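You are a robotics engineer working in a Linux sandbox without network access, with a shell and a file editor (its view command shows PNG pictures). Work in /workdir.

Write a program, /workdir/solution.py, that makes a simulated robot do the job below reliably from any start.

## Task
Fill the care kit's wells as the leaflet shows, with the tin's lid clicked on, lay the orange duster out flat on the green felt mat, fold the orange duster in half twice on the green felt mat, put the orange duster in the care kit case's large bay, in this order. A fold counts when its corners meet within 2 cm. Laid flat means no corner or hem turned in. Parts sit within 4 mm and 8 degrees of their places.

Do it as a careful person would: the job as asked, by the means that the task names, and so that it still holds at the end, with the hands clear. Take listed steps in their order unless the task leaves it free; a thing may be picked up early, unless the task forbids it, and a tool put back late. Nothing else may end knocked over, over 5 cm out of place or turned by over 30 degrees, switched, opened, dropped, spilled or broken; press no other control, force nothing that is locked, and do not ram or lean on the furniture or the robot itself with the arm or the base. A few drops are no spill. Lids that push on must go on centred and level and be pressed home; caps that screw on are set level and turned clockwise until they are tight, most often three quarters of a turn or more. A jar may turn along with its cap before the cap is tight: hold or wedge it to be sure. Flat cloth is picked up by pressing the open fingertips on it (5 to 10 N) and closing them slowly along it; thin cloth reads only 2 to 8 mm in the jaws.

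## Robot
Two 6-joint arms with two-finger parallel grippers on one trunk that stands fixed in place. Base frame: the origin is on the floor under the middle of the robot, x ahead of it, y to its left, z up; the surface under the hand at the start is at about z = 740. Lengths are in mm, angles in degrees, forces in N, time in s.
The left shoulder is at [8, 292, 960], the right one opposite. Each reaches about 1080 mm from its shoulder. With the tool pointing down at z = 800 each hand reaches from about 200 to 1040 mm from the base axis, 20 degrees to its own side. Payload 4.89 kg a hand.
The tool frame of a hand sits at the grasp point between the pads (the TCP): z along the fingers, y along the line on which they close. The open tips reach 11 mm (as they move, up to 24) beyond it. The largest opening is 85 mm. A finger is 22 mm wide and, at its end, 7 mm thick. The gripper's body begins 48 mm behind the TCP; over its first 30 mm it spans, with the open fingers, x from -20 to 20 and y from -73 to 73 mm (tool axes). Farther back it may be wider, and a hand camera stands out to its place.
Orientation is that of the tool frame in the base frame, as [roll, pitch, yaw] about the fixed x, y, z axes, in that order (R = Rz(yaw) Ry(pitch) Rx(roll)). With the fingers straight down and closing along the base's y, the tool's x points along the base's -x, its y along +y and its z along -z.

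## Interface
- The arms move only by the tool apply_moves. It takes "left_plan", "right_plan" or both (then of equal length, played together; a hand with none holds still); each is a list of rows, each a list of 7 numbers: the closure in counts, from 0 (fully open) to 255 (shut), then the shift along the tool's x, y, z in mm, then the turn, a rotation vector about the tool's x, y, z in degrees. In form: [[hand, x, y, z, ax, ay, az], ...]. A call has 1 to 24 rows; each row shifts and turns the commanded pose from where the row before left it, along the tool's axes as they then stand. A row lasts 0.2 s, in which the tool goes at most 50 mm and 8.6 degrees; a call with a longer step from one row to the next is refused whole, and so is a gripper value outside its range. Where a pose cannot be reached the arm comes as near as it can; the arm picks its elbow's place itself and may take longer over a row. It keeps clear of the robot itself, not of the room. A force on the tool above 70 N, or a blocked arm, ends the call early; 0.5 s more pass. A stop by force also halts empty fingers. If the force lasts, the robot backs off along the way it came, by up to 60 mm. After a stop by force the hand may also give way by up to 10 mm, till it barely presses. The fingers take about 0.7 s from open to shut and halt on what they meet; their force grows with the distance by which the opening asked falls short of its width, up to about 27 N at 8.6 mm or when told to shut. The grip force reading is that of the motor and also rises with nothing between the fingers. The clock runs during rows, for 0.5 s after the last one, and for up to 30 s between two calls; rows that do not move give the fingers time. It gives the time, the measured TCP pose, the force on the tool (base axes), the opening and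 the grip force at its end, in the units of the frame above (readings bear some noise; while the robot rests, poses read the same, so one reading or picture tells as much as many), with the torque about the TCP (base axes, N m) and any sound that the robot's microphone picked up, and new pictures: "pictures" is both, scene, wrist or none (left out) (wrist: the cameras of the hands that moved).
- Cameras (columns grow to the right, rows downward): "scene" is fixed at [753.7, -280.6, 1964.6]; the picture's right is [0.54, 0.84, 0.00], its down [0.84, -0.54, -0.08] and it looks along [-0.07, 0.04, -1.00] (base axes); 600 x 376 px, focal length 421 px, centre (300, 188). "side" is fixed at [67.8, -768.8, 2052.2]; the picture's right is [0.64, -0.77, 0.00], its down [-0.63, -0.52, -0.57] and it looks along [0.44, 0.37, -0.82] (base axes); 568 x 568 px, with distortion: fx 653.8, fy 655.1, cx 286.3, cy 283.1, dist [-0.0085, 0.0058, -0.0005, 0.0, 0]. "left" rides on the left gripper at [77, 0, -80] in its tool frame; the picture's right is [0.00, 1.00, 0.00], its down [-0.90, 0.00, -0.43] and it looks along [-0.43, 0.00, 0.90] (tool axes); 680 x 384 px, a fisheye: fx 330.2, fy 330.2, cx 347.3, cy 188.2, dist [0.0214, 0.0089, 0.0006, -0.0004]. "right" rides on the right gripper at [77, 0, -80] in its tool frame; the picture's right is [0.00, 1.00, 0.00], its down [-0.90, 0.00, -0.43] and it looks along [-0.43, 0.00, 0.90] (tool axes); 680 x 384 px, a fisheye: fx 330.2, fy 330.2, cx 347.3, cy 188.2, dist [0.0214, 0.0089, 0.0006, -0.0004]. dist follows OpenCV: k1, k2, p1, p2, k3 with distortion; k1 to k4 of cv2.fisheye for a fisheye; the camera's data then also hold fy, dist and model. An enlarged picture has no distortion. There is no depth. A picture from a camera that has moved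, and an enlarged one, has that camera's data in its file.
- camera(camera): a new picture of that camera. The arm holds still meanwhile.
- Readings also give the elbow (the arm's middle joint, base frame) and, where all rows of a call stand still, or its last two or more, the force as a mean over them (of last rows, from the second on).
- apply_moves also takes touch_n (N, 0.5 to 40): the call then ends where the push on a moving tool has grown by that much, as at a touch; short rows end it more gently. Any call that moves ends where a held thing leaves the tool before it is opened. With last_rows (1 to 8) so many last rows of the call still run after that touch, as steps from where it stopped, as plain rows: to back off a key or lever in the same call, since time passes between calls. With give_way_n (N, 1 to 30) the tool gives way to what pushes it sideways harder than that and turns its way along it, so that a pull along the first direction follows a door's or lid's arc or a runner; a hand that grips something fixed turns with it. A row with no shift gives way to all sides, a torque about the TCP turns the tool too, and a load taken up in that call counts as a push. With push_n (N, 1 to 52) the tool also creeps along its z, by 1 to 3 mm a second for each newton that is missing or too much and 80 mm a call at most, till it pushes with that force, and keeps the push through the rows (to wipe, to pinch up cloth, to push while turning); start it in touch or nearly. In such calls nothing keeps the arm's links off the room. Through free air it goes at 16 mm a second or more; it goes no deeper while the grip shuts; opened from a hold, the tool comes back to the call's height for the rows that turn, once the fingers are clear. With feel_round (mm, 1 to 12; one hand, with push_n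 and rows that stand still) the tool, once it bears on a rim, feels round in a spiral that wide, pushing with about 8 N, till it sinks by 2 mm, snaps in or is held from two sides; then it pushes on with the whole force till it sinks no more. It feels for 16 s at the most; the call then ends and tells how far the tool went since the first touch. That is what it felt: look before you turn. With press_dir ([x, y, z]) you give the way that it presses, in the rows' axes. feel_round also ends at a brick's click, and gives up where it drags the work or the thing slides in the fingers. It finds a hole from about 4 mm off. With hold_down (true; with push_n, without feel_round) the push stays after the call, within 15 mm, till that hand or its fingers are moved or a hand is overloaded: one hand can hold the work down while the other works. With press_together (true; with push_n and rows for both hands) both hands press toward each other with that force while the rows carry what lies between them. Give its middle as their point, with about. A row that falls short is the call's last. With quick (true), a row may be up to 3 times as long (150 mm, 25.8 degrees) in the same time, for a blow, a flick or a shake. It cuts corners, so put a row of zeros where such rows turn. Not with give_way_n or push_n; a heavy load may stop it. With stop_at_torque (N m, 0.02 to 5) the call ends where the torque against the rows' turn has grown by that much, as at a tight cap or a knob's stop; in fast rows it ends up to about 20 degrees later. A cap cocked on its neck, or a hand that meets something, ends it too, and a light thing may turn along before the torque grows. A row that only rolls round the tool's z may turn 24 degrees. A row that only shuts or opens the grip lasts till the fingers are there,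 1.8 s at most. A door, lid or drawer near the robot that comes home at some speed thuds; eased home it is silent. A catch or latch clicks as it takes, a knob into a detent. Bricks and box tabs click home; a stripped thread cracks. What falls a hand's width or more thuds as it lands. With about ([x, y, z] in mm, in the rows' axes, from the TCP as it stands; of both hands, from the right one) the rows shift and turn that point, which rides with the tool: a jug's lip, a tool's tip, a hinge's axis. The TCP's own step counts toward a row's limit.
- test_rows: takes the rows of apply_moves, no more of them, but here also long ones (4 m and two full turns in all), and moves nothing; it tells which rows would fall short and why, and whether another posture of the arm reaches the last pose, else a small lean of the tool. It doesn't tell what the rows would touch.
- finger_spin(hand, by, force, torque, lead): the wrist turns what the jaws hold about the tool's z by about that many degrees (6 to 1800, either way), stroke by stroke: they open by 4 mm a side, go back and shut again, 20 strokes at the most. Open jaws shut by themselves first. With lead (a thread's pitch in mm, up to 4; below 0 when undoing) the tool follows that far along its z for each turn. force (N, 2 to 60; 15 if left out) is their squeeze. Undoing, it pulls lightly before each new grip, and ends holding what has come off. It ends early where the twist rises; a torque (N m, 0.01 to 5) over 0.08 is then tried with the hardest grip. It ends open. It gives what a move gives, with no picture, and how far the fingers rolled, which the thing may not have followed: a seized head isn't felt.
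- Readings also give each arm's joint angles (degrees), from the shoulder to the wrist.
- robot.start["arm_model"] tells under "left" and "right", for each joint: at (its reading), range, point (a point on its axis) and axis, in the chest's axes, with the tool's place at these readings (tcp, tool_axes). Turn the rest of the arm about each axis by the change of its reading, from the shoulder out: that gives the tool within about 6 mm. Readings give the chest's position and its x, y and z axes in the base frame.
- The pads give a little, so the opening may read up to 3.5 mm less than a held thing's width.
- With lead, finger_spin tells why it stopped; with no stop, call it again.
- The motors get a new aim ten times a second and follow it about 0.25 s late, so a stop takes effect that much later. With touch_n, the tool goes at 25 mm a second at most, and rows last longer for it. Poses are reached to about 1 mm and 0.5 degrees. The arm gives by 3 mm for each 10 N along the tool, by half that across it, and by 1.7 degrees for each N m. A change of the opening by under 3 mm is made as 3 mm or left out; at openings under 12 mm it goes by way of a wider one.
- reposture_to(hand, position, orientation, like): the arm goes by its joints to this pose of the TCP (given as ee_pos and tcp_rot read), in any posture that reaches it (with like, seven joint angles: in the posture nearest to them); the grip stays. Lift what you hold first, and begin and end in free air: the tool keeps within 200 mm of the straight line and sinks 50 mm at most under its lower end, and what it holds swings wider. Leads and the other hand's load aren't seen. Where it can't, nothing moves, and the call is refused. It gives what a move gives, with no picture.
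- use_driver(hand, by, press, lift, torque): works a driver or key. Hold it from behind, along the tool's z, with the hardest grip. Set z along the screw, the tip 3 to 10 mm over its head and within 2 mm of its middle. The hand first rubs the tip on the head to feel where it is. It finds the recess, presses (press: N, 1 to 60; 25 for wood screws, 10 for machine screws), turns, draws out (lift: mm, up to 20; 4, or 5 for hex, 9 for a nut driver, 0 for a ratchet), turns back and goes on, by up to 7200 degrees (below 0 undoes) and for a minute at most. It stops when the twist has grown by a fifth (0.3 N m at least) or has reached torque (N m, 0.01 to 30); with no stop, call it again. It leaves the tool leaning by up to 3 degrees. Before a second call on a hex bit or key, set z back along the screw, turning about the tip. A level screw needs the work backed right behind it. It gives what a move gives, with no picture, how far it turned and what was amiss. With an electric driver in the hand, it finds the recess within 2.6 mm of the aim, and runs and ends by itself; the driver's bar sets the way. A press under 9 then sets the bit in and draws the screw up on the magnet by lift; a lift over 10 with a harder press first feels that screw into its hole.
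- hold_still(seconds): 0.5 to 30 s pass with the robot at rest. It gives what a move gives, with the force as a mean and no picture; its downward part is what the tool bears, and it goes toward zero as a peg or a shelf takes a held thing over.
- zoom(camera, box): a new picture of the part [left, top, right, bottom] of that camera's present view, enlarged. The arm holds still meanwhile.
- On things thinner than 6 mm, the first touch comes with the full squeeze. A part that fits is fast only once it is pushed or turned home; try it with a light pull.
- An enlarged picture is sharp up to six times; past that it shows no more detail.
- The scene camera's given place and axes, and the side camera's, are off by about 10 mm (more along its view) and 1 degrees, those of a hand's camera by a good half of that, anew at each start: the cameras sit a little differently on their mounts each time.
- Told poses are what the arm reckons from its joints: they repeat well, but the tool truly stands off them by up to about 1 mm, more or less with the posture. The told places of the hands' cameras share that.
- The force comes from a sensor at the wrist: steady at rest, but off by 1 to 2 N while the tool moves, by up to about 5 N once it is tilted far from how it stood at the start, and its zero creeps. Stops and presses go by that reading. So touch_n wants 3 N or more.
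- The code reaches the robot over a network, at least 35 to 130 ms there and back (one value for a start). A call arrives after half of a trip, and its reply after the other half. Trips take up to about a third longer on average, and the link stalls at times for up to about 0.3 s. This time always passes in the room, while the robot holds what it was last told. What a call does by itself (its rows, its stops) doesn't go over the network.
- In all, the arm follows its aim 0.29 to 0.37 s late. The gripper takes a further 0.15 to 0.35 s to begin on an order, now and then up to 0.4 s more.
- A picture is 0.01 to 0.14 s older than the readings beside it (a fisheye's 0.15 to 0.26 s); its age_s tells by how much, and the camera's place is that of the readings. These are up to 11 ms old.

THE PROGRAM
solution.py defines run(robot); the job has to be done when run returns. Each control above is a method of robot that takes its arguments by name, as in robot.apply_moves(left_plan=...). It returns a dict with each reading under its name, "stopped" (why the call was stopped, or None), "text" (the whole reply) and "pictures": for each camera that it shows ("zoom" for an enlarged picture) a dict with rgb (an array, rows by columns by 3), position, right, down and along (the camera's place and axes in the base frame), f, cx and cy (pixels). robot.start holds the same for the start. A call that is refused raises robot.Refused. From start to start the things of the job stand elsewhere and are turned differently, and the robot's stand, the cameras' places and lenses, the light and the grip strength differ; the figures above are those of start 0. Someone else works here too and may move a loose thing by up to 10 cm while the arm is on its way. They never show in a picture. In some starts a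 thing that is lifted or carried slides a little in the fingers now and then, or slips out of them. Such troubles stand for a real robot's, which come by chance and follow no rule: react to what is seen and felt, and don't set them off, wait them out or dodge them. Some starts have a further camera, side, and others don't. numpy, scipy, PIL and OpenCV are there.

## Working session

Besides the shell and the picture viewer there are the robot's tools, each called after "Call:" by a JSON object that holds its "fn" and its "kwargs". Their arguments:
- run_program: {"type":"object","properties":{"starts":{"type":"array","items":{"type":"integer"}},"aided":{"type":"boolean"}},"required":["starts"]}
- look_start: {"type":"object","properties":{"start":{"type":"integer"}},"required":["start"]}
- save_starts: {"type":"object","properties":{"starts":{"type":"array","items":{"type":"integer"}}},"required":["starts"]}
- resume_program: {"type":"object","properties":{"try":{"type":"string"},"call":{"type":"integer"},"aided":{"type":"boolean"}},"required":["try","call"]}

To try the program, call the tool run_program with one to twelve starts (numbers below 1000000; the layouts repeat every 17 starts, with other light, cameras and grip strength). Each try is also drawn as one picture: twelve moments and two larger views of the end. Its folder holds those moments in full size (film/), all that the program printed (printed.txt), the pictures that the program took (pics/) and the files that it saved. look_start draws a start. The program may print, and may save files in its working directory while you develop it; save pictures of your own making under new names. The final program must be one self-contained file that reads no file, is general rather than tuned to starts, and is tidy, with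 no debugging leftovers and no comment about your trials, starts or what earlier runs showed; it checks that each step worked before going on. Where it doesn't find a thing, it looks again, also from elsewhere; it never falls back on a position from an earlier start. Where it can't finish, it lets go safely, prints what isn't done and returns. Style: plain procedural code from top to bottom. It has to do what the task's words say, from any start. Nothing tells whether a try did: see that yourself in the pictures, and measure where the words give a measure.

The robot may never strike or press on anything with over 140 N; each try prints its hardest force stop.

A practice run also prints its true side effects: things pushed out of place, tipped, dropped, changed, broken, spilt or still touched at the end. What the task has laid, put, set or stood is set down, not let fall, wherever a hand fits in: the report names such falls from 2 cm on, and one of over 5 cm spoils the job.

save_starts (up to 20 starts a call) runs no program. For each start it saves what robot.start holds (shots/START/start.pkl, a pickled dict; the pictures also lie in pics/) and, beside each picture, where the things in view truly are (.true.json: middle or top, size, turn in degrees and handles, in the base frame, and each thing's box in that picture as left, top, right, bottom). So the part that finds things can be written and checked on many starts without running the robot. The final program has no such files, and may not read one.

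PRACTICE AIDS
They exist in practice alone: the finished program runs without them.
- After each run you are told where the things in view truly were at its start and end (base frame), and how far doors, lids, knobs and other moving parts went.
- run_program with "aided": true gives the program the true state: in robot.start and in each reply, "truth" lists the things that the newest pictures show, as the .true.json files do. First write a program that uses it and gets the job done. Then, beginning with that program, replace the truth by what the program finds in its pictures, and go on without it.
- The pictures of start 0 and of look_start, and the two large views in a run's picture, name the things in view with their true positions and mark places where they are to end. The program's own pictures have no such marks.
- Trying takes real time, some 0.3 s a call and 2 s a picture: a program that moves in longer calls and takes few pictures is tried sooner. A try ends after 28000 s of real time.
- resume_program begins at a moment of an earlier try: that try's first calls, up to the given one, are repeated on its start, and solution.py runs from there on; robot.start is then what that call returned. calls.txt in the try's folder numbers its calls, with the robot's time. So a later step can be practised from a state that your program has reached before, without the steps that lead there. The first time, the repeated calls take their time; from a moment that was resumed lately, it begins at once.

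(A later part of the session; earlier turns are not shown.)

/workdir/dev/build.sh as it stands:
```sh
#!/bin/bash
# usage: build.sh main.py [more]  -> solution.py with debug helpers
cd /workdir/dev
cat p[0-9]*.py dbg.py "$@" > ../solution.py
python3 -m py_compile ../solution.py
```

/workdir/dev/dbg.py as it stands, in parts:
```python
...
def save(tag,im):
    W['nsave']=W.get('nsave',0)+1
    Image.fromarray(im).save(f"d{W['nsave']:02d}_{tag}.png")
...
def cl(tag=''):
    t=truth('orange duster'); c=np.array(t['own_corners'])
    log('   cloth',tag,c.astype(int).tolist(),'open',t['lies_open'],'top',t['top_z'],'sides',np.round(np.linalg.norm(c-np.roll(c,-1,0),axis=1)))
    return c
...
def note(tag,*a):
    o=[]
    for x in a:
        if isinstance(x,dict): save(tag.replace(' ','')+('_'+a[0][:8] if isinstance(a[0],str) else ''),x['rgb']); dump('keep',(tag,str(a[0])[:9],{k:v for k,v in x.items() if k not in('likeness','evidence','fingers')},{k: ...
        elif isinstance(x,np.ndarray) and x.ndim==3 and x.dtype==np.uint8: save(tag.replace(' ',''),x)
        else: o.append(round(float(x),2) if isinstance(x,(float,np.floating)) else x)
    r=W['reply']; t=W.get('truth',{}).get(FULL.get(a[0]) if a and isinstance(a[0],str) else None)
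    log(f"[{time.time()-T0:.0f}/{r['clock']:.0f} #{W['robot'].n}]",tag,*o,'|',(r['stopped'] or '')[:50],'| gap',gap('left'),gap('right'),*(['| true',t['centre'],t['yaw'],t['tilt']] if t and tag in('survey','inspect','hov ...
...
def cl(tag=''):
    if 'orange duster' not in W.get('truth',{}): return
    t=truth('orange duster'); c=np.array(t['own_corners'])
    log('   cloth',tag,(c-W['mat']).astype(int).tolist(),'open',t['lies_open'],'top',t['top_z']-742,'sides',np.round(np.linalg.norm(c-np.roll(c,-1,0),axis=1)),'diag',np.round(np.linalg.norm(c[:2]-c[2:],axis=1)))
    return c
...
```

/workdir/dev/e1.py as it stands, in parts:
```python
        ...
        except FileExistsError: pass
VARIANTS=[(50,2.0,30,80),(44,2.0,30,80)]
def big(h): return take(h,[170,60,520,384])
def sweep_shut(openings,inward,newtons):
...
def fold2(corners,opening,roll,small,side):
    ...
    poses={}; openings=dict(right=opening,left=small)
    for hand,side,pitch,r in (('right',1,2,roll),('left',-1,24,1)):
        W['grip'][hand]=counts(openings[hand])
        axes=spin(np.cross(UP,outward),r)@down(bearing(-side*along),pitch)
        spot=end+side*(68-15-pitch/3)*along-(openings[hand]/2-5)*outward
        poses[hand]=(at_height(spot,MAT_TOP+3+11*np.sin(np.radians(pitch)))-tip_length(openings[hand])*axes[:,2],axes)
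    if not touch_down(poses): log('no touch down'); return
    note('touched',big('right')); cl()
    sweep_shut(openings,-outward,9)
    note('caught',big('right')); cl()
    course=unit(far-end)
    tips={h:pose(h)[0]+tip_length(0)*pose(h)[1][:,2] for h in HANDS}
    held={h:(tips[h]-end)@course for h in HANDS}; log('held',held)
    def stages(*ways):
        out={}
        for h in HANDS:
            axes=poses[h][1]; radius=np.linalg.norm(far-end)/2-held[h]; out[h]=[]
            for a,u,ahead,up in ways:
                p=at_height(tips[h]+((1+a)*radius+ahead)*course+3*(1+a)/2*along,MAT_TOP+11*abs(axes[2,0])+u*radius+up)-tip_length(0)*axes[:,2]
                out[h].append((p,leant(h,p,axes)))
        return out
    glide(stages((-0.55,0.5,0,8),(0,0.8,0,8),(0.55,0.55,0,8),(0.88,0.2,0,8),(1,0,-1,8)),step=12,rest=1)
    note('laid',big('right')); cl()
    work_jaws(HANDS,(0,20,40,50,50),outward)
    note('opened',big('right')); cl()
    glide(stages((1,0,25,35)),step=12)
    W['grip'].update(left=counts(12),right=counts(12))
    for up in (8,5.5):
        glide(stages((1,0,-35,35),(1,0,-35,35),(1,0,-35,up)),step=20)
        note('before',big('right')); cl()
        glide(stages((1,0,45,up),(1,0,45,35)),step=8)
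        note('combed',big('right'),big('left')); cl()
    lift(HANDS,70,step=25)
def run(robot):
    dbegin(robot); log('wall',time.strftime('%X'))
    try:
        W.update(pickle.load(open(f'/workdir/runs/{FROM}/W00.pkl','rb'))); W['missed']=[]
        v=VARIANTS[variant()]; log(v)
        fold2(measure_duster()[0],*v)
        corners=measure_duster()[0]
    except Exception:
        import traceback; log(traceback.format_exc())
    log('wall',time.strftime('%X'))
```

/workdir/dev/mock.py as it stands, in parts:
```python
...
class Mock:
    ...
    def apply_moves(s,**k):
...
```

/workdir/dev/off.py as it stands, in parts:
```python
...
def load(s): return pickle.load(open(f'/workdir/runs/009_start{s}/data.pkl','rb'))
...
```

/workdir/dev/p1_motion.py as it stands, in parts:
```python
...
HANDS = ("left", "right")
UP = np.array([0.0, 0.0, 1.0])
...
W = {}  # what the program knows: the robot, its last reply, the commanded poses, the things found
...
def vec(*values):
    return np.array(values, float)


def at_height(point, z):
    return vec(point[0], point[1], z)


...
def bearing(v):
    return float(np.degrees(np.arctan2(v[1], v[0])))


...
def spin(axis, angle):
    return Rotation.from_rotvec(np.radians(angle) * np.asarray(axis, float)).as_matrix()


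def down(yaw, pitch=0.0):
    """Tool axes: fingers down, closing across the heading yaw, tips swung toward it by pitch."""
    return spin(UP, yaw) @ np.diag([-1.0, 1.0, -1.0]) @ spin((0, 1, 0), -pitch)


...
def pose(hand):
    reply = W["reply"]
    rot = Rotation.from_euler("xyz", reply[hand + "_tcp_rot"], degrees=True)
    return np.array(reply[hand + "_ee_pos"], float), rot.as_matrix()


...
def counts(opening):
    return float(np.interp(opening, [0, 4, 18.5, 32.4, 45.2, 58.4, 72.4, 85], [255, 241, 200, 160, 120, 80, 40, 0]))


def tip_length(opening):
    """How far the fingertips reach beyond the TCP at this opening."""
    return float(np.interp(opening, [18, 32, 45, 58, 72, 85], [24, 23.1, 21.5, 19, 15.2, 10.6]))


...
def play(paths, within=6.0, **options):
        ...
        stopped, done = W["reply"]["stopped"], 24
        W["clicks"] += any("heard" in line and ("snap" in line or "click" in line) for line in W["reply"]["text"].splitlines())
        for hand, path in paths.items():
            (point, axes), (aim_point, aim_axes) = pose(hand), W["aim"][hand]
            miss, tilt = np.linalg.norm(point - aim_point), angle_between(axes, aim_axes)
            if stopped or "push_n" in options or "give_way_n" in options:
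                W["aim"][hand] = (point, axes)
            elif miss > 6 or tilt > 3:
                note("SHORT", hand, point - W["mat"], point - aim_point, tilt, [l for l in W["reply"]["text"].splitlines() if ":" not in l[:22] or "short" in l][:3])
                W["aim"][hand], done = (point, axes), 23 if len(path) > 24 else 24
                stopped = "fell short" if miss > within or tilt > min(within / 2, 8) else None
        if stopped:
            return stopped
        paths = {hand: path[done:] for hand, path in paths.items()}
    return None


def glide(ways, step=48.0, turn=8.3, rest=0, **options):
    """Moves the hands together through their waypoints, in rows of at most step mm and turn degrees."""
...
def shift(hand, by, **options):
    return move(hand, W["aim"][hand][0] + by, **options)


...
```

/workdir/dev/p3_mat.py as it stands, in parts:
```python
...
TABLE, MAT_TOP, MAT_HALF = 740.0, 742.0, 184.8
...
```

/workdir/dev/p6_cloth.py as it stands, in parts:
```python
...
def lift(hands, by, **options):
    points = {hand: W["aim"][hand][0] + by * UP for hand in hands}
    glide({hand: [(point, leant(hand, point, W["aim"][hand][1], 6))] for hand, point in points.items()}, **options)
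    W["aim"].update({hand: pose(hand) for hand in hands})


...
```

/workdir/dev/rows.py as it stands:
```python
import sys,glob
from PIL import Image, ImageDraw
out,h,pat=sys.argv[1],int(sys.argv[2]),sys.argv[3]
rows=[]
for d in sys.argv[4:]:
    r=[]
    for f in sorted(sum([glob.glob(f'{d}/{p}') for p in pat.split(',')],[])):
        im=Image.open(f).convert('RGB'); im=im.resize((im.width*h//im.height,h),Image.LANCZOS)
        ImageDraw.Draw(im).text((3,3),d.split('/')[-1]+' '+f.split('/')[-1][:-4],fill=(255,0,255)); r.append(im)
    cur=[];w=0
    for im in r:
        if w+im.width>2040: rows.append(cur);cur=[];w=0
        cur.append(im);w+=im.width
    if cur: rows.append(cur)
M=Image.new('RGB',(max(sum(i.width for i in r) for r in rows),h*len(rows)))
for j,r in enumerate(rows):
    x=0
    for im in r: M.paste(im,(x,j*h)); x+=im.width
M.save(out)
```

```bash
cd /workdir; cut -c1-200 runs/051_start27/log.txt;  python3 dev/rows.py pics/a.png 400 'd*.png' runs/051_start27
```

```text
wall 05:15:03
(50, 2.0, 30, 80)
   cloth  [[-40, -118, 3], [-40, -114, 3], [5, 154, 1], [8, 153, 2]] open 0.52 top 7.0 sides [  4. 273.   3. 276.] diag [277. 272.]
[15/227 #4] measured [135.2 136.8 274.6 275.6] 4.29 |  | gap 85.3 85.3
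[50/238 #9] touched | stopped in row 6 (left hand): the force on the too | gap 29.6 50.3
   cloth  [[-40, -118, 3], [-40, -114, 3], [5, 154, 1], [8, 154, 2]] open 0.51 top 7.0 sides [  4. 273.   3. 277.] diag [277. 273.]
[140/248 #11] SHORT right [-14.  112.3  31.1] [-0.7 -2.  -5.7] 0.42 ["left joints allow a turn about the tool's z of: [180.0, -160.0]", "right joints allow a turn about the tool's z of: [320.0, -20.0]
[142/248 #12] caught |  | gap 4.8 2.4
   cloth  [[-35, -114, 3], [-40, -114, 2], [-4, 109, 6], [-1, 109, 16]] open 0.46 top 30.0 sides [  5. 227.  10. 227.] diag [226. 228.]
held {'left': np.float64(26.11409644593606), 'right': np.float64(46.502217101024506)}
[211/256 #15] laid |  | gap 4.8 2.4
   cloth  [[-36, -115, 3], [-40, -114, 2], [-35, -68, 9], [-31, -69, 19]] open 0.26 top 33.0 sides [ 4. 47. 11. 49.] diag [47. 49.]
[228/258 #17] opened |  | gap 50.3 49.3
   cloth  [[-36, -116, 3], [-40, -114, 1], [-33, -71, 10], [-34, -105, 19]] open 0.26 top 20.0 sides [ 5. 44. 35. 20.] diag [46. 21.]
[250/261 #20] before |  | gap 12.2 12.2
   cloth  [[-36, -116, 2], [-40, -114, 1], [-35, -93, 10], [-34, -105, 19]] open 0.26 top 19.0 sides [ 5. 23. 15. 20.] diag [24. 21.]
[290/266 #23] combed |  | gap 12.2 12.2
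   cloth  [[-36, -117, 1], [-40, -114, 1], [-43, -136, 10], [-35, -131, 8]] open 0.24 top 37.0 sides [ 5. 24. 10. 16.] diag [22. 19.]
[307/268 #25] before |  | gap 12.2 12.2
   cloth  [[-35, -113, 1], [-38, -111, 1], [-41, -135, 2], [-32, -130, 1]] open 0.25 top 29.0 sides [ 4. 24. 10. 17.] diag [23. 20.]
[351/273 #28] combed |  | gap 12.2 12.2
   cloth  [[-38, -119, 1], [-38, -111, 1], [-42, -133, 2], [-34, -133, 1]] open 0.22 top 34.0 sides [ 8. 22.  8. 15.] diag [15. 22.]
   cloth  [[-38, -119, 1], [-38, -111, 1], [-42, -133, 2], [-34, -133, 1]] open 0.22 top 34.0 sides [ 8. 22.  8. 15.] diag [15. 22.]
[370/281 #33] measured [114.2 116.4 138.7 148. ] 11.15 |  | gap 85.3 85.3
wall 05:21:07
```

View /workdir/pics/a.png

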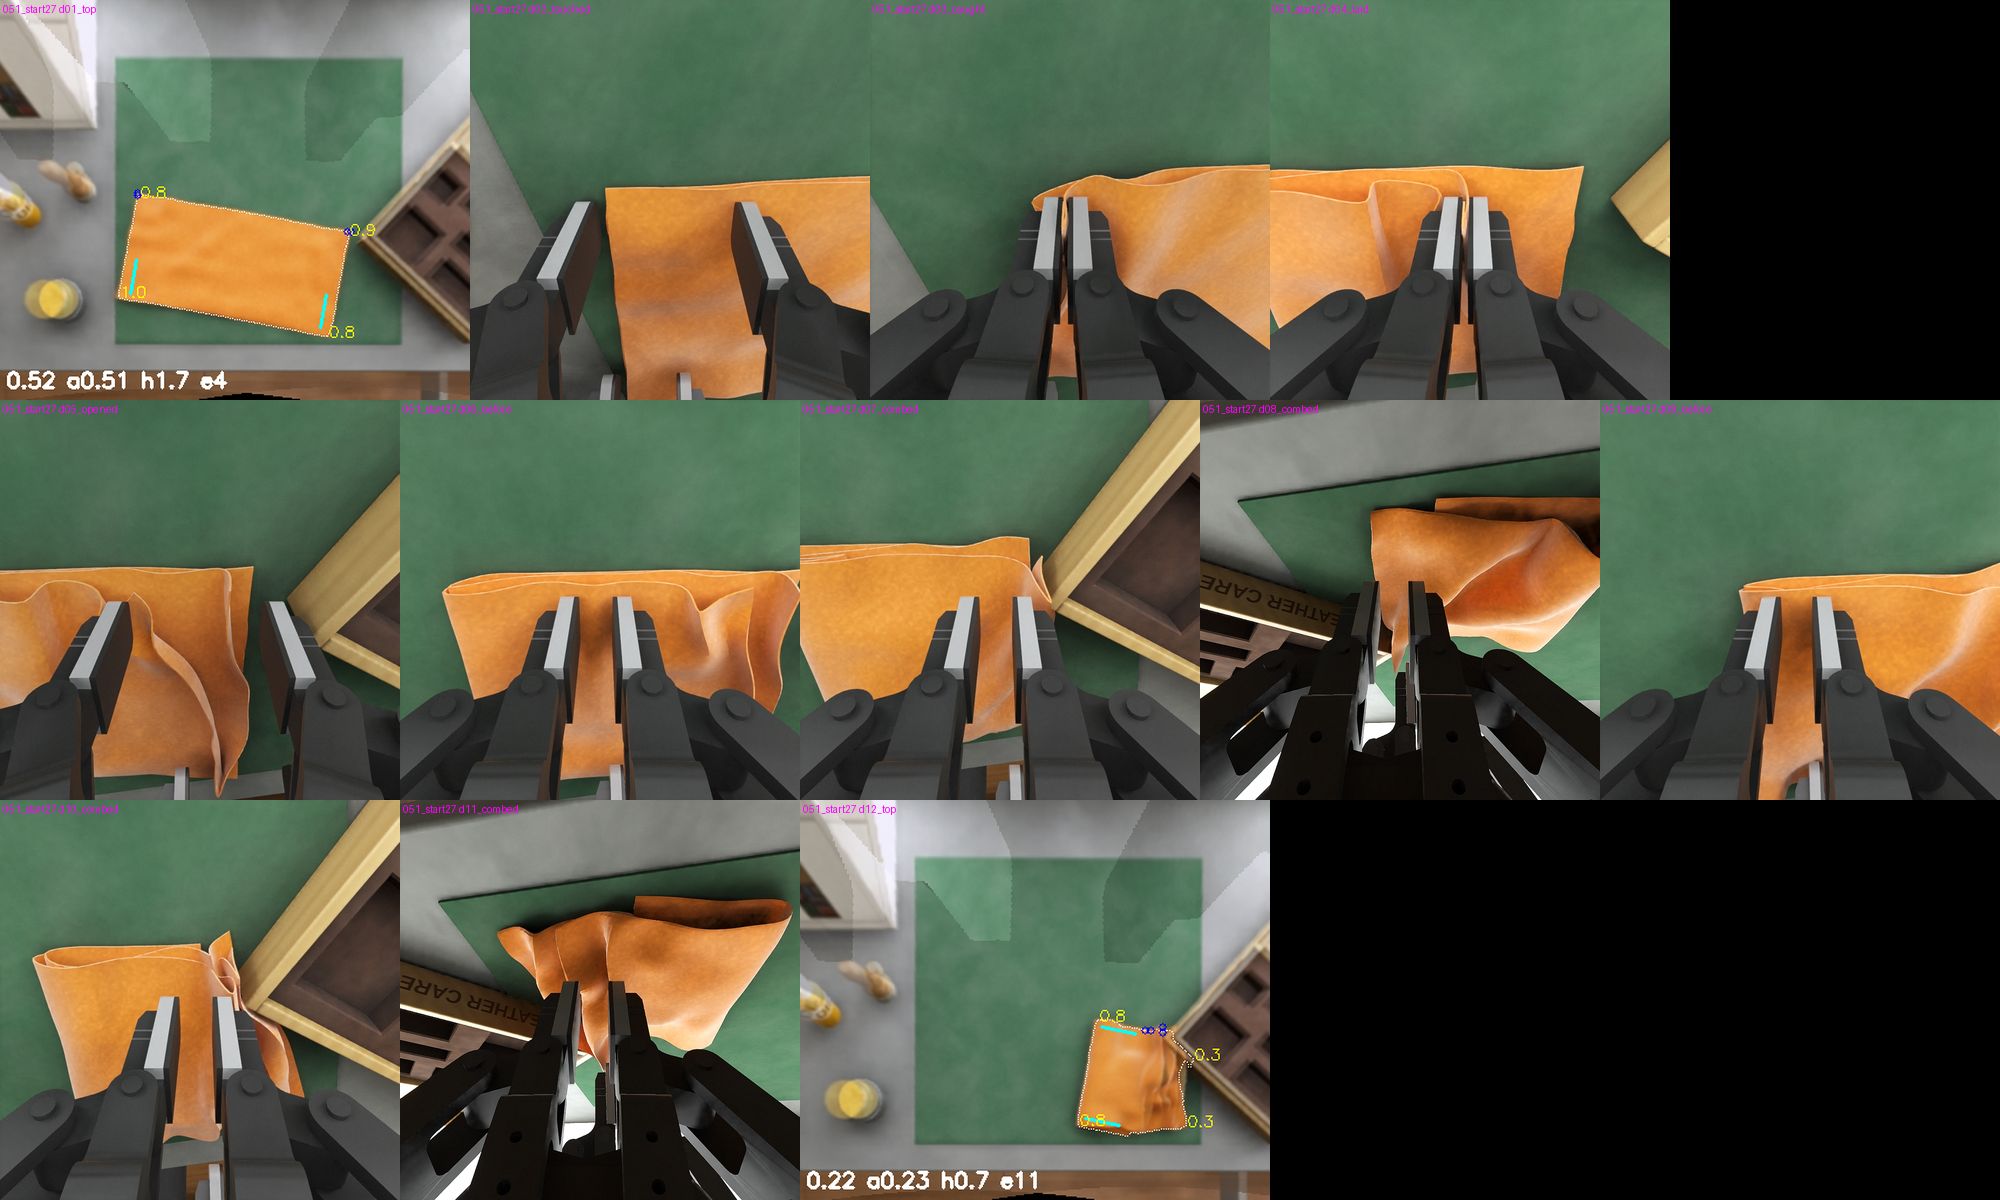

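```bash
cd /workdir/dev; python3 - <<'E'
s=open('e1.py').read()
s=s.replace("VARIANTS=[(50,2.0,30,80),(44,2.0,30,80)]","VARIANTS=[(50,1.6,30,-100),(44,1.8,24,-100)]")
s=s.replace("sweep_shut(openings,-outward,9)","sweep_shut(openings,-outward,13)")
a=s.index("    glide(stages((1,0,25,35)),step=12)"); b=s.index("def run(robot)")
s=s[:a]+'''    glide(stages((1,0,25,10),(1,0,40,35)),step=12)
    note('lifted',big('right'),big('left')); cl()
    stroke({h:far+(tips[h]-end)@along*along+3*along for h in HANDS},course,{h:down(bearing(-s*along),p) for h,s,p in (('right',1,2),('left',-1,24))})
    note('stroked',big('right'),big('left')); cl()
    lift(HANDS,70,step=25)
def stroke(edges,outward,axes):
    ways={}
    for h,edge in edges.items():
        W['grip'][h]=counts(12)
        a=spin(np.cross(UP,outward),-1)@axes[h]
        p=at_height(edge-76*outward,MAT_TOP+5+11*abs(a[2,0]))-tip_length(12)*a[:,2]
        ways[h]=[(p+35*UP,a),(p+35*UP,a),(p+10*UP,a)]
    glide(ways,step=25)
    for h in ways: shift(h,-24*UP,step=4,touch_n=4)
    note('pinned',big('right'))
    gaps=[12,12,12,*np.arange(18,86,6),85,85]; plans={}
    for h in ways:
        toward=vec(0,np.sign(outward@W['aim'][h][1][:,1]),0)
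        plans[h+'_plan']=[[counts(b),*(toward*(b-a)/2+vec(0,0,tip_length(a)-tip_length(b))).tolist(),0,0,0] for a,b in zip(gaps,gaps[1:])]
    W['reply']=W['robot'].apply_moves(**plans,push_n=5)
    for h in ways: W['grip'][h],W['aim'][h]=0.0,pose(h)
'''+s[b:]
open('e1.py','w').write(s)
E
sed -i 's/\[l for l in W\["reply"\]\["text"\].splitlines() if ":" not in l\[:22\] or "short" in l\]\[:3\]/[l for l in W["reply"]["text"].splitlines() if "short" in l][:3]/' p1_motion.py; rm -rf var; mkdir var; ./build.sh e1.py
```

```text
(no output)
```

Call:
{"fn": "resume_program", "kwargs": {"try": "048_start27", "call": 116, "aided": true}}

```text
start 27: the program ran to its end; ended at 278 s after 32 calls; force stops 0; side effects: none; picture: runs/052_start27/film.png
truly, at the start (base frame, mm): care kit case middle [774.0, -441.0, 754.0], turned -133.0 degrees; beeswax tin middle [638.0, 117.0, 755.0], turned -140.0 degrees; buffing brush middle [638.0, 256.0, 755.0], turned -159.0 degrees; leather oil bottle middle [751.0, 167.0, 778.0], turned -119.0 degrees; leather dye bottle middle [588.0, 321.0, 774.0], turned 49.0 degrees; wool dauber middle [782.0, 95.0, 766.0], turned 107.0 degrees; edge slicker middle [774.0, 376.0, 754.0], turned 168.0 degrees; suede eraser middle [781.0, 250.0, 757.0], turned -100.0 degrees; beeswax tin lid middle [663.0, 368.0, 744.0], turned 63.0 degrees; orange duster middle [706.0, -17.0, 761.0], its own corners [[618.0, 4.0, 760.0], [690.0, -18.0, 743.0], [696.0, -79.0, 743.0], [722.0, 78.0, 741.0]], 25% lying open; green felt mat top [770.0, -130.0, 742.0], turned -90.0 degrees; care kit case's large bay top [831.0, -494.0, 747.0], turned -133.0 degrees; kit leaflet middle [956.0, 290.0, 873.0], turned -90.0 degrees
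truly, at the end (base frame, mm): care kit case middle [774.0, -441.0, 754.0], turned -133.0 degrees; beeswax tin middle [638.0, 117.0, 755.0], turned -140.0 degrees; buffing brush middle [638.0, 256.0, 755.0], turned -159.0 degrees; leather oil bottle middle [751.0, 167.0, 778.0], turned -119.0 degrees; leather dye bottle middle [588.0, 321.0, 774.0], turned 49.0 degrees; wool dauber middle [782.0, 95.0, 766.0], turned 107.0 degrees; edge slicker middle [774.0, 376.0, 754.0], turned 168.0 degrees; suede eraser middle [781.0, 250.0, 757.0], turned -100.0 degrees; beeswax tin lid middle [663.0, 368.0, 744.0], turned 63.0 degrees; orange duster middle [693.0, -30.0, 747.0], its own corners [[757.0, 45.0, 743.0], [645.0, -106.0, 763.0], [773.0, 23.0, 743.0], [776.0, 23.0, 743.0]], 28% lying open; green felt mat top [770.0, -130.0, 742.0], turned -90.0 degrees; care kit case's large bay top [830.0, -494.0, 747.0], turned -133.0 degrees
```

```bash
cd /workdir; cut -c1-200 runs/052_start27/log.txt;  python3 dev/rows.py pics/a.png 400 'd*.png' runs/052_start27
```

```text
wall 05:23:36
(50, 1.6, 30, -100)
   cloth  [[-40, -118, 3], [-40, -114, 3], [5, 154, 1], [8, 153, 2]] open 0.52 top 7.0 sides [  4. 273.   3. 276.] diag [277. 272.]
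[18/227 #4] measured [135.4 137.2 274.5 276.2] 3.61 |  | gap 85.3 85.3
[35/234 #6] SHORT right [-51.7 -96.5  44.3] [ 0.2 -2.1  8.4] 1.47 [] |  | gap 29.6 52.4
[48/237 #9] touched | stopped in row 6 (left hand): the force on the too | gap 29.6 50.3
   cloth  [[-40, -118, 3], [-40, -114, 3], [5, 154, 1], [8, 153, 2]] open 0.51 top 7.0 sides [  4. 273.   3. 276.] diag [277. 272.]
[139/248 #12] caught | stopped in row 3 (right hand): the held thing left | gap 2.0 0.0
   cloth  [[-50, -103, 8], [-40, -112, 4], [2, 152, 1], [5, 152, 2]] open 0.5 top 13.0 sides [ 14. 268.   3. 262.] diag [262. 269.]
held {'left': np.float64(24.380926520514926), 'right': np.float64(44.929711646296816)}
[199/255 #15] laid |  | gap 2.0 0.0
   cloth  [[-21, 157, 4], [-128, 12, 2], [2, 152, 1], [5, 152, 2]] open 0.28 top 27.0 sides [180. 192.   3.  28.] diag [ 25. 194.]
[217/257 #17] opened |  | gap 50.3 49.6
   cloth  [[-17, 163, 4], [-125, 13, 11], [2, 152, 1], [5, 152, 2]] open 0.27 top 27.0 sides [185. 189.   3.  26.] diag [ 23. 191.]
[232/259 #20] lifted |  | gap 50.3 49.6
   cloth  [[-17, 163, 4], [-125, 13, 10], [2, 152, 1], [5, 152, 2]] open 0.27 top 29.0 sides [185. 189.   3.  26.] diag [ 23. 191.]
[265/265 #24] pinned | stopped in row 5 (right hand): the force on the to | gap 12.2 12.9
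[321/269 #27] stroked |  | gap 85.3 84.7
   cloth  [[-12, 171, 1], [-127, 21, 13], [2, 152, 1], [5, 152, 1]] open 0.28 top 25.0 sides [189. 185.   3.  26.] diag [ 24. 187.]
   cloth  [[-13, 174, 1], [-125, 23, 21], [2, 152, 1], [5, 152, 1]] open 0.28 top 24.0 sides [189. 183.   3.  29.] diag [ 27. 185.]
[356/278 #32] measured [136.4 138.9 140.7 146.5] 20.67 |  | gap 84.3 84.0
wall 05:29:22
```

View /workdir/pics/a.png

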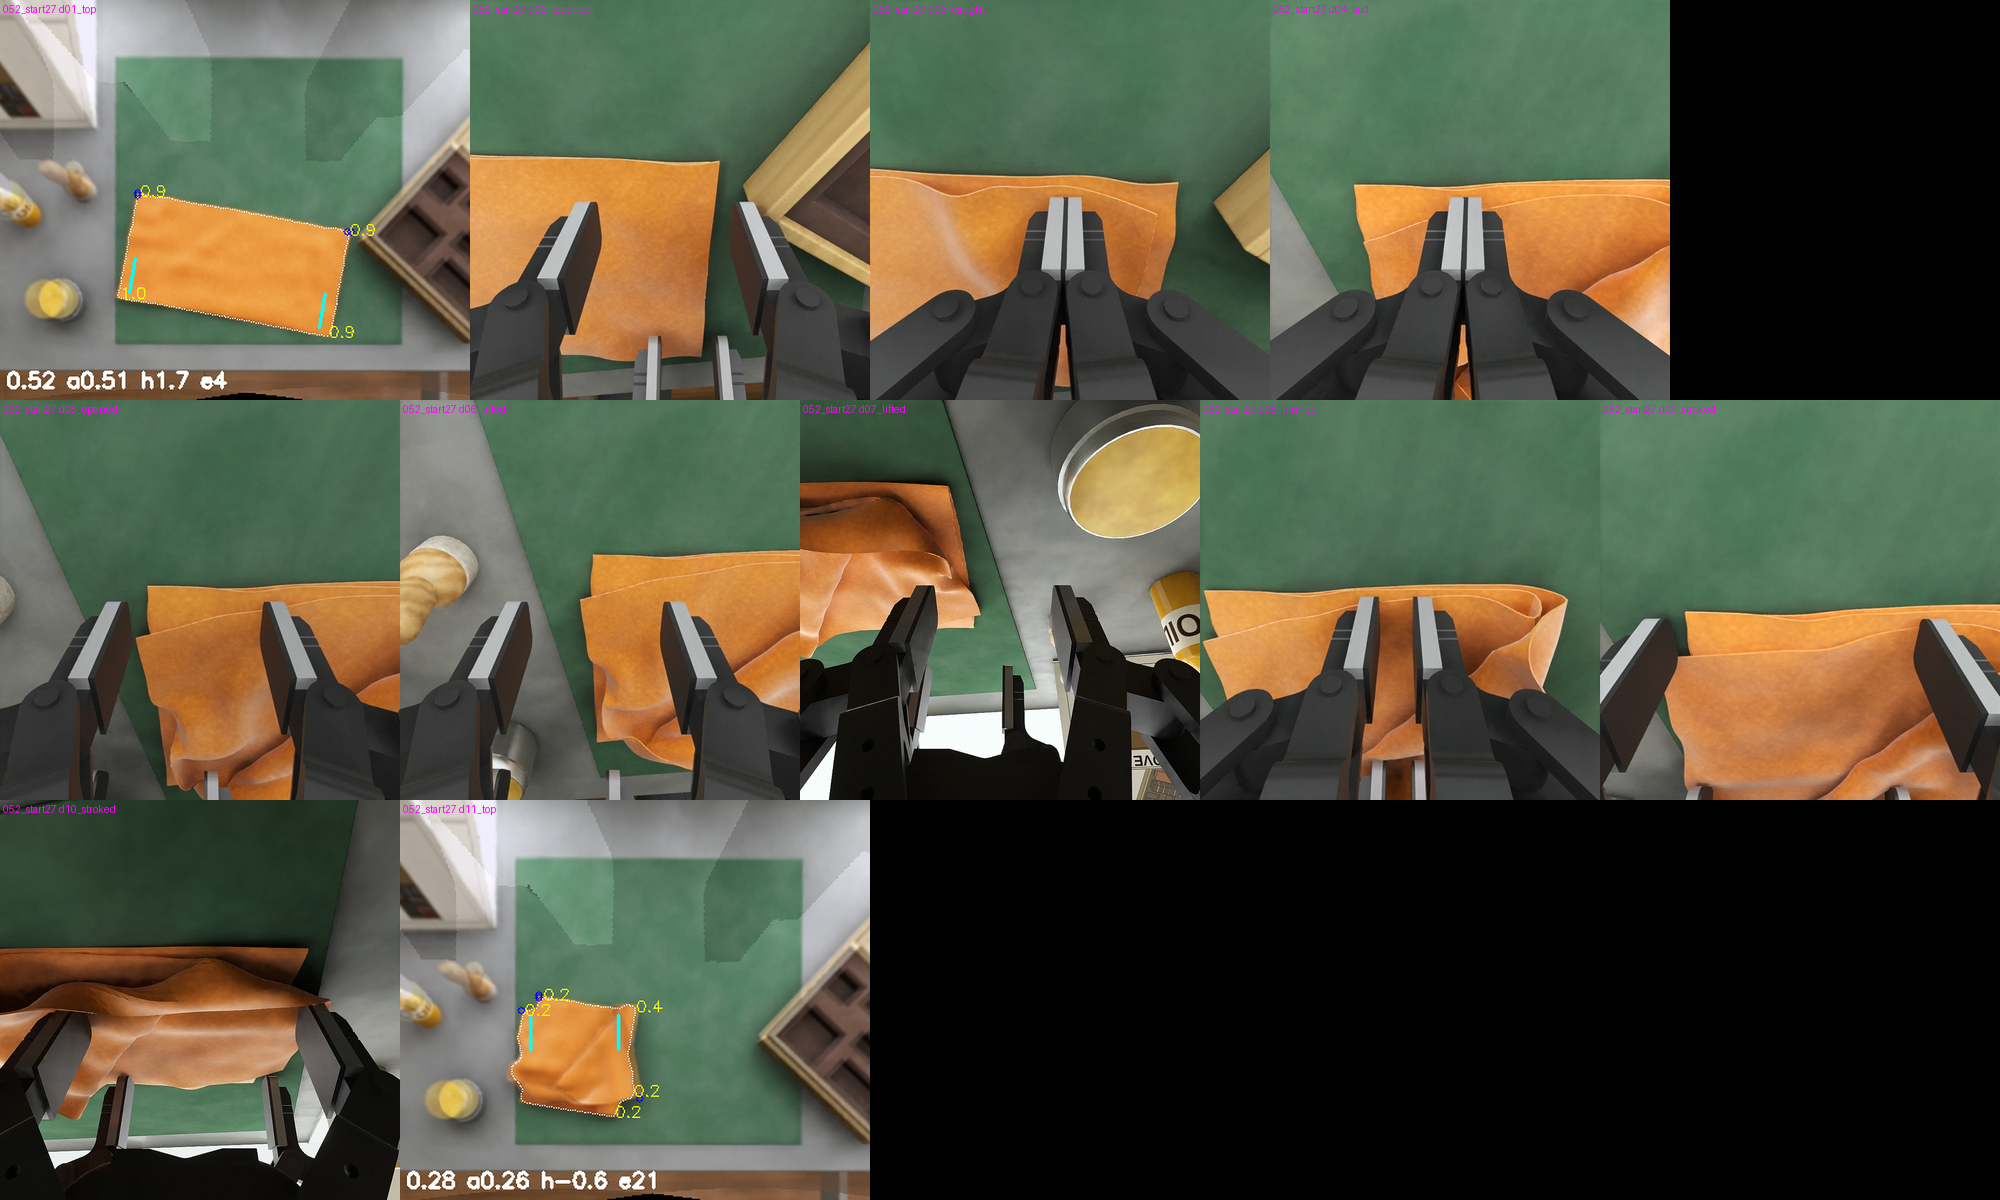

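```bash
cd /workdir/dev; sed -i 's/VARIANTS=.*/VARIANTS=[(50,1.6,30,80),(44,1.8,24,80)]/; s/gaps=\[12,12,12,\*np.arange(18,86,6),85,85\]/gaps=[12,12,12,*np.arange(18,79,6),78,78]/' e1.py; rm -rf var; mkdir var; ./build.sh e1.py
```

```text
(no output)
```

Call:
{"fn": "resume_program", "kwargs": {"try": "048_start27", "call": 116, "aided": true}}

```text
start 27: the program ran to its end; ended at 278 s after 32 calls; force stops 0; side effects: none; picture: runs/053_start27/film.png
truly, at the start (base frame, mm): care kit case middle [774.0, -441.0, 754.0], turned -133.0 degrees; beeswax tin middle [638.0, 117.0, 755.0], turned -140.0 degrees; buffing brush middle [638.0, 256.0, 755.0], turned -159.0 degrees; leather oil bottle middle [751.0, 167.0, 778.0], turned -119.0 degrees; leather dye bottle middle [588.0, 321.0, 774.0], turned 49.0 degrees; wool dauber middle [782.0, 95.0, 766.0], turned 107.0 degrees; edge slicker middle [774.0, 376.0, 754.0], turned 168.0 degrees; suede eraser middle [781.0, 250.0, 757.0], turned -100.0 degrees; beeswax tin lid middle [663.0, 368.0, 744.0], turned 63.0 degrees; orange duster middle [706.0, -17.0, 761.0], its own corners [[618.0, 4.0, 760.0], [690.0, -18.0, 743.0], [696.0, -79.0, 743.0], [722.0, 78.0, 741.0]], 25% lying open; green felt mat top [770.0, -130.0, 742.0], turned -90.0 degrees; care kit case's large bay top [831.0, -494.0, 747.0], turned -133.0 degrees; kit leaflet middle [956.0, 290.0, 873.0], turned -90.0 degrees
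truly, at the end (base frame, mm): care kit case middle [774.0, -447.0, 754.0], turned -132.0 degrees; beeswax tin middle [638.0, 117.0, 755.0], turned -140.0 degrees; buffing brush middle [638.0, 256.0, 755.0], turned -159.0 degrees; leather oil bottle middle [751.0, 167.0, 778.0], turned -119.0 degrees; leather dye bottle middle [588.0, 321.0, 774.0], turned 49.0 degrees; wool dauber middle [782.0, 95.0, 766.0], turned 107.0 degrees; edge slicker middle [774.0, 376.0, 754.0], turned 168.0 degrees; suede eraser middle [781.0, 250.0, 757.0], turned -100.0 degrees; beeswax tin lid middle [663.0, 368.0, 744.0], turned 63.0 degrees; orange duster middle [676.0, -186.0, 747.0], its own corners [[734.0, -246.0, 743.0], [730.0, -244.0, 743.0], [728.0, -260.0, 747.0], [736.0, -258.0, 747.0]], 26% lying open; green felt mat top [770.0, -130.0, 742.0], turned -90.0 degrees; care kit case's large bay top [832.0, -499.0, 747.0], turned -132.0 degrees
```

```bash
cd /workdir; cut -c1-200 runs/053_start27/log.txt;  python3 dev/rows.py pics/a.png 400 'd*.png' runs/053_start27
```

```text
wall 05:30:44
(50, 1.6, 30, 80)
   cloth  [[-40, -118, 3], [-40, -114, 3], [5, 154, 1], [8, 153, 2]] open 0.52 top 7.0 sides [  4. 273.   3. 276.] diag [277. 272.]
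[13/227 #4] measured [135.1 137.  274.3 275.9] 3.92 |  | gap 85.3 85.3
[47/238 #9] touched | stopped in row 6 (left hand): the force on the too | gap 29.6 50.3
   cloth  [[-40, -118, 3], [-40, -114, 3], [5, 154, 1], [8, 154, 2]] open 0.51 top 7.0 sides [  4. 273.   3. 277.] diag [277. 273.]
[123/248 #11] SHORT right [-13.4 112.6  28.1] [-1.2 -1.8 -8.5] 0.71 [] |  | gap 2.4 2.4
[125/248 #12] caught |  | gap 2.4 2.4
   cloth  [[-36, -115, 3], [-40, -114, 2], [-3, 121, 1], [-3, 110, 10]] open 0.47 top 24.0 sides [  4. 239.  14. 229.] diag [239. 228.]
held {'left': np.float64(26.24989016985253), 'right': np.float64(46.04644989915809)}
[175/256 #15] laid |  | gap 2.4 2.4
   cloth  [[-36, -114, 5], [-40, -114, 4], [-35, -56, 4], [-33, -70, 18]] open 0.25 top 32.0 sides [ 4. 58. 20. 46.] diag [58. 47.]
[189/258 #17] opened |  | gap 50.0 50.0
   cloth  [[-37, -115, 3], [-40, -114, 2], [-36, -59, 9], [-39, -101, 18]] open 0.25 top 24.0 sides [ 3. 56. 43. 21.] diag [56. 21.]
[204/259 #20] lifted |  | gap 50.0 50.3
   cloth  [[-37, -115, 3], [-40, -114, 2], [-36, -59, 9], [-39, -101, 18]] open 0.25 top 27.0 sides [ 3. 56. 43. 21.] diag [56. 21.]
[227/265 #24] pinned | stopped in row 5 (right hand): the force on the to | gap 11.9 12.2
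[267/269 #27] stroked |  | gap 78.9 77.9
   cloth  [[-36, -116, 2], [-40, -114, 1], [-41, -111, 4], [-36, -124, 3]] open 0.24 top 27.0 sides [ 5.  4. 14.  8.] diag [ 7. 11.]
   cloth  [[-36, -116, 1], [-40, -114, 1], [-42, -130, 5], [-34, -128, 5]] open 0.26 top 28.0 sides [ 4. 17.  8. 13.] diag [16. 16.]
[301/278 #32] measured [114.1 129.9 148.3 152.2] 34.66 |  | gap 85.3 85.3
wall 05:35:40
```

View /workdir/pics/a.png

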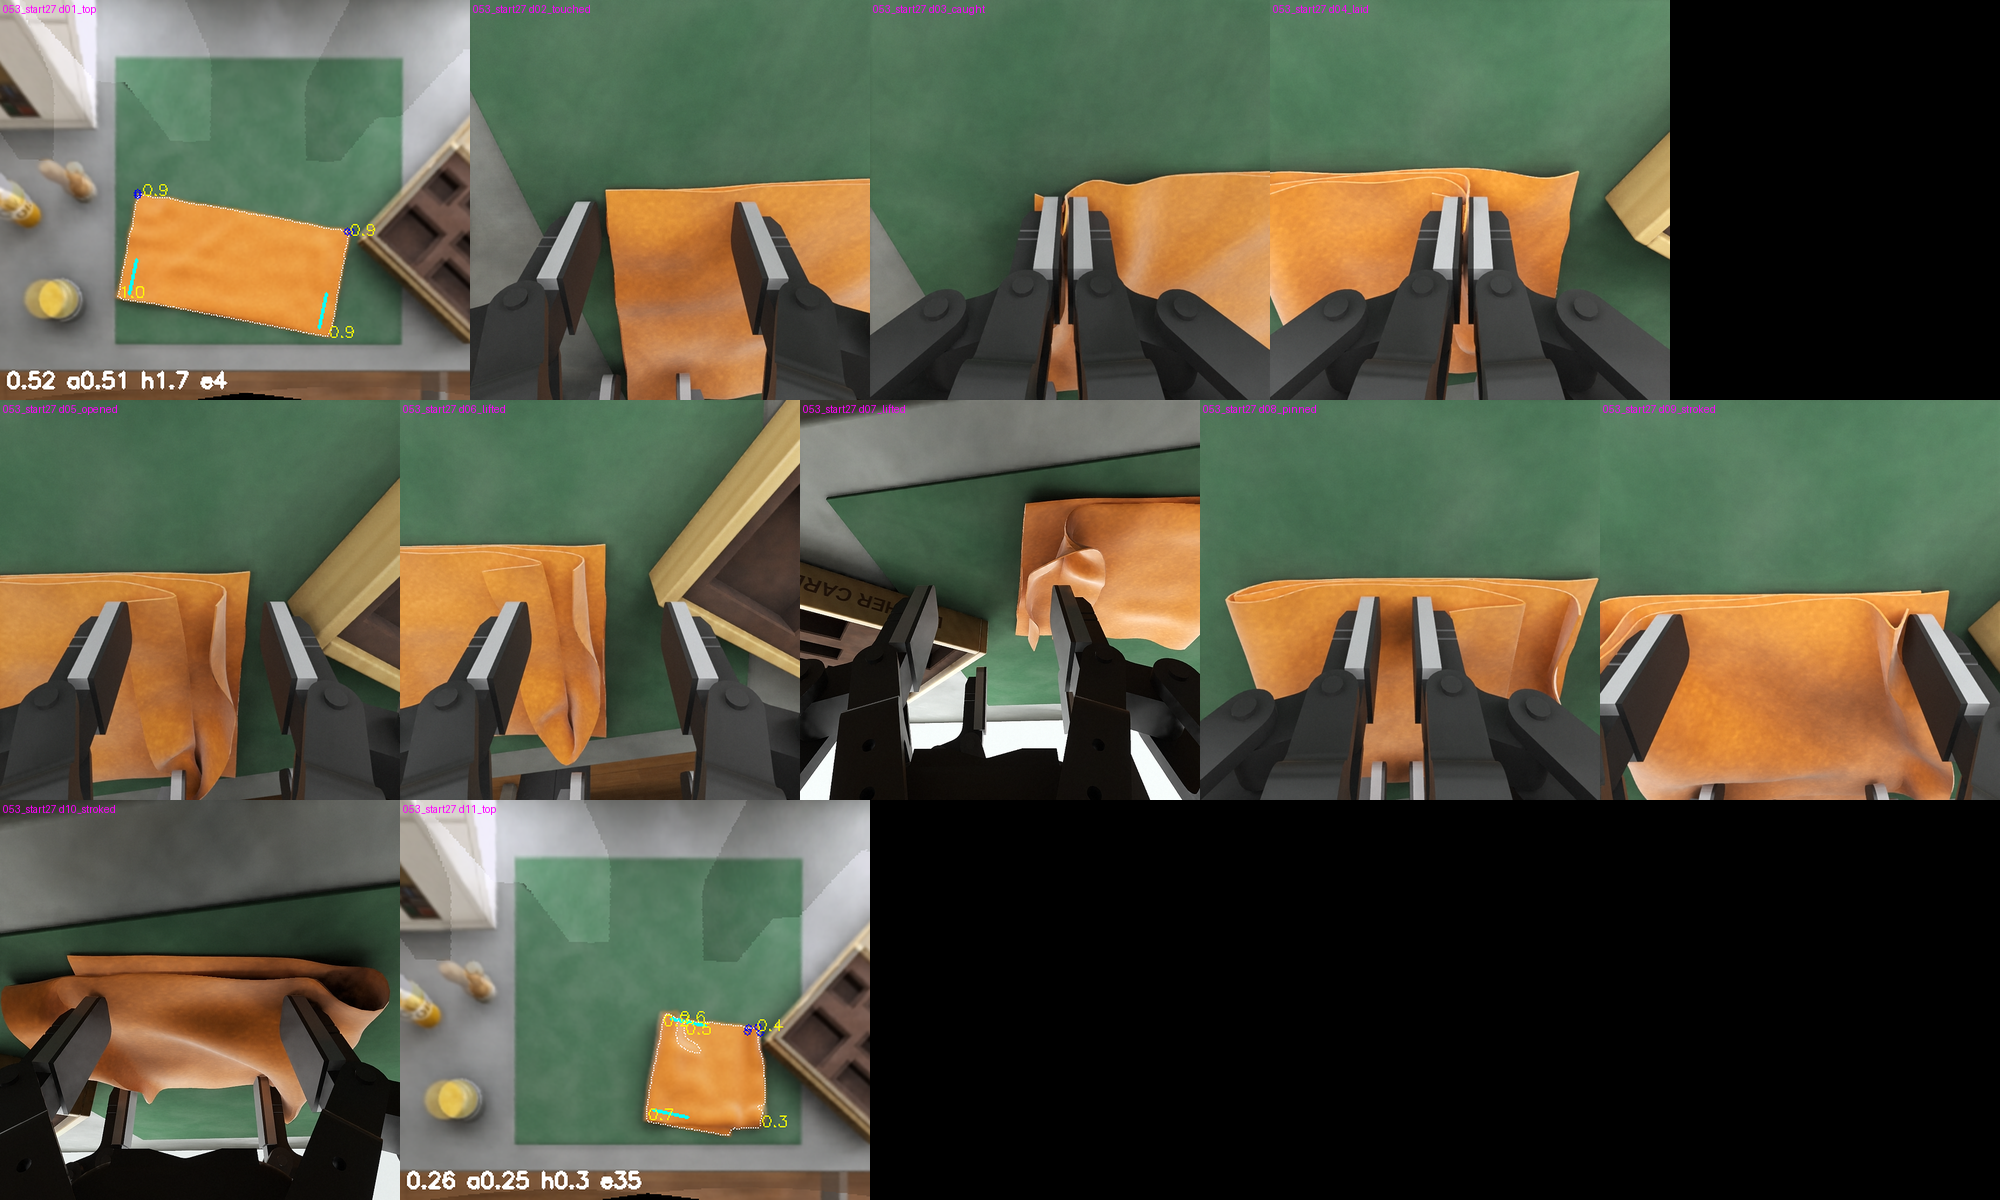

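```bash
cd /workdir; python3 - <<'E'
import pickle,numpy as np
from PIL import Image
v=pickle.load(open('runs/053_start27/view11.pkl','rb'))
Image.fromarray(np.hstack([p['rgb'] for p in v['pictures']])).save('pics/a.png')
E
sed -n 1,40p dev/p4_parts.py | cut -c1-170; sed -n 1,17p dev/p5_kit.py; grep -n -A8 'def nearest_yaw\|def look_into_case\|def look(\|def in_case\|def on_mat\|def on_table\|def grounded' dev/p*.py | cut -d- -f3- | cut -c1-170
```

```text
# ---------------------------------------------------------------- seeing the parts

# Redness, yellowness and lightness of each colour, and how much each of them varies.
PALETTE = {
    "table": (0, 0, 0, 0.012, 0.012, 0.35), "mat": (-0.11, 0.08, -0.3, 0.015, 0.012, 0.2),
    "duster": (0.21, 0.15, -0.1, 0.045, 0.03, 0.45), "floor": (0.14, 0.09, -0.4, 0.03, 0.02, 0.4),
    "pine": (0.08, 0.13, 0.35, 0.03, 0.03, 0.25),
    "steel": (0.01, 0.015, -0.3, 0.02, 0.02, 0.5), "wax": (0.05, 0.17, 0.3, 0.03, 0.045, 0.17),
    "shade": (-0.08, 0.06, -1.0, 0.05, 0.035, 0.35), "green": (-0.13, 0.09, -0.3, 0.03, 0.022, 0.25),
    "print": (-0.05, 0.04, 0.15, 0.03, 0.02, 0.25), "bristles": (0.02, 0.015, -1.65, 0.03, 0.02, 0.4),
    "rosewood": (0.235, 0.07, -0.25, 0.05, 0.018, 0.35), "ebony": (0.08, 0.025, -0.95, 0.02, 0.012, 0.3, 0.035, 0, -0.3, 0.013, 0.012, 0.25),
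    "band": (0.08, 0.08, 0.05, 0.022, 0.028, 0.28), "shadow": (0, 0, -0.7, 0.013, 0.013, 0.3),
    "blue": (-0.11, -0.15, -0.2, 0.03, 0.035, 0.45), "wool": (0.025, 0.04, -0.35, 0.02, 0.02, 0.35),
    "beech": (0.1, 0.11, -0.05, 0.03, 0.022, 0.35), "red": (0.35, 0.02, -0.8, 0.11, 0.02, 0.3),
    "label": (0.025, 0.04, -0.1, 0.02, 0.02, 0.35), "black": (0.01, -0.01, -0.75, 0.015, 0.015, 0.5),
    "amber": (0.13, 0.24, -0.15, 0.035, 0.05, 0.35), "white": (0.005, -0.005, 0.55, 0.015, 0.02, 0.18),
}
SURROUNDINGS = ("table", "shadow", "mat", "duster", "floor")

# Each shape is a stack of layers: colour, bottom, top, half length at the bottom and at the top, and
# for those that are not round also half width and place along the length.
SHAPES = {
    "tin": [("steel", 0, 23, 26, 26), ("steel", 23, 30, 24.5, 24.5), ("wax", 30, 30, 23.3, 23.3)],
    "lid": [("shade", 0, 9, 26.2, 26.2), ("green", 9, 9, 26, 26), ("print", 9, 9, 21.2, 21.2),
            ("green", 9, 9, 19.6, 19.6), ("print", 9, 9, 14, 14)],
    "brush": [("bristles", 0, 15.5, 40, 40, 15.5, 0), ("rosewood", 16, 30, 40, 39.5, 15.3, 0)],
    "slicker": [("ebony", 1, 27, 42, 42, 11, 0)] + [("band", 27, 28, 1.7, 1.7, 11.2, 14 * k) for k in range(-2, 3)],
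    "eraser": [("blue", 0, 33.5, 19, 19, 9, 0)],
    "dauber": [("wool", 0, 12, 14.3, 14.3), ("beech", 12, 20, 13.3, 13), ("beech", 20, 26, 13, 9),
               ("beech", 26, 50, 8.5, 9.5)],
    "dye": [("red", 0, 16, 13.5, 13.5), ("label", 16, 38, 13.7, 13.7), ("red", 38, 46, 13.5, 13.5),
            ("red", 46, 54, 13.5, 8), ("black", 55, 68, 10.3, 10.2)],
    "oil": [("amber", 0, 19, 16, 16), ("label", 19, 43, 16.2, 16.2), ("amber", 43, 53, 16, 16),
            ("amber", 53, 61, 16, 8.5), ("white", 62.5, 76, 10.5, 10.4)],
}
HALLMARKS = {"tin": {"wax": 30}, "lid": {"print": 9, "green": 9}, "brush": {"rosewood": 26},
             "slicker": {"ebony": 24, "band": 27}, "eraser": {"blue": 26}, "dauber": {"beech": 30},
             "dye": {"red": 46}, "oil": {"amber": 52}}


# ---------------------------------------------------------------- getting to know the table

SIDE = {"left": 1, "right": -1}
CRUISE = 900.0


def beside_mat(ahead, left, z):
    return at_height(W["mat"] + (ahead, left, 0), z)


def look(hand, point, yaw=0.0, pitch=0.0):
    go(hand, point, yaw, pitch, rest=1)
    return take(hand)


dev/p4_parts.py:141:def on_mat(point, margin=0.0):
    return np.abs(point - W["mat"])[..., :2].max(-1) < MAT_HALF + margin


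dev/p4_parts.py:145:def on_table(point, margin=0.0):
    """Whether a place lies on the open part of the table: past its near edge and short of the leaflet."""
    ahead, left = np.moveaxis(point - W["mat"], -1, 0)[:2]
    return (ahead > margin - 222) & (left < 600 - margin) & ((ahead < 88 - margin) | (left < 205 - margin))


dev/p4_parts.py:151:def in_case(point, margin=0.0):
    local = (point - W["case"][:3]) @ spin(UP, W["case"][3])
    return (np.abs(local[..., 0]) < CASE[2] + margin) & (np.abs(local[..., 1]) < CASE[3] + margin)


dev/p4_parts.py:156:def grounded(point):
    """The point under this one on the table, the mat or the inside of the case."""
    if in_case(point, -6):
        return at_height(point, W["case"][2] + (FLOOR if (point - W["case"][:3]) @ heading(W["case"][3] + 90) > -9 else FOAM))
    return at_height(point, MAT_TOP if on_mat(point) else TABLE)


def likely_places(name, pictures, centre, half, height=None):
    """The places in a stretch of the table where a part's colours show most; the case is left out unless a height is given."""

dev/p5_kit.py:13:def look(hand, point, yaw=0.0, pitch=0.0):
    go(hand, point, yaw, pitch, rest=1)
    return take(hand)


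def rise(hand, z=CRUISE):
    point = W["aim"][hand][0]
    if point[2] < z - 1:
        go(hand, at_height(point, z))

dev/p5_kit.py:63:def nearest_yaw(hand, point, yaw, period=180.0):
    """Of the yaws that close the fingers along the same line, the one that is easiest on the wrist."""
    middle = azimuth(hand, point)
    return middle + wrap(yaw - middle, period)


def fit_case(picture, holding=None):
    """Fits the case's place to a picture of the right hand. Tells whether the fit is good."""
    before = W["case"]

dev/p5_kit.py:92:def look_into_case(turn):
    point = case_point(0, INSERT[1], 140)
    return look("right", point, nearest_yaw("right", point, W["case"][3], 90) + turn)


def duster_cells(pictures, z=750.0, cell=4.0):
    """The level cells round the mat, and which of them the duster covers."""
    cells = grid(beside_mat(-20, 60, z), (260, 400), cell)
    orange = top_view(pictures, cells, lambda picture: evidence(picture, "duster") > 0)[0] > 0.5
```

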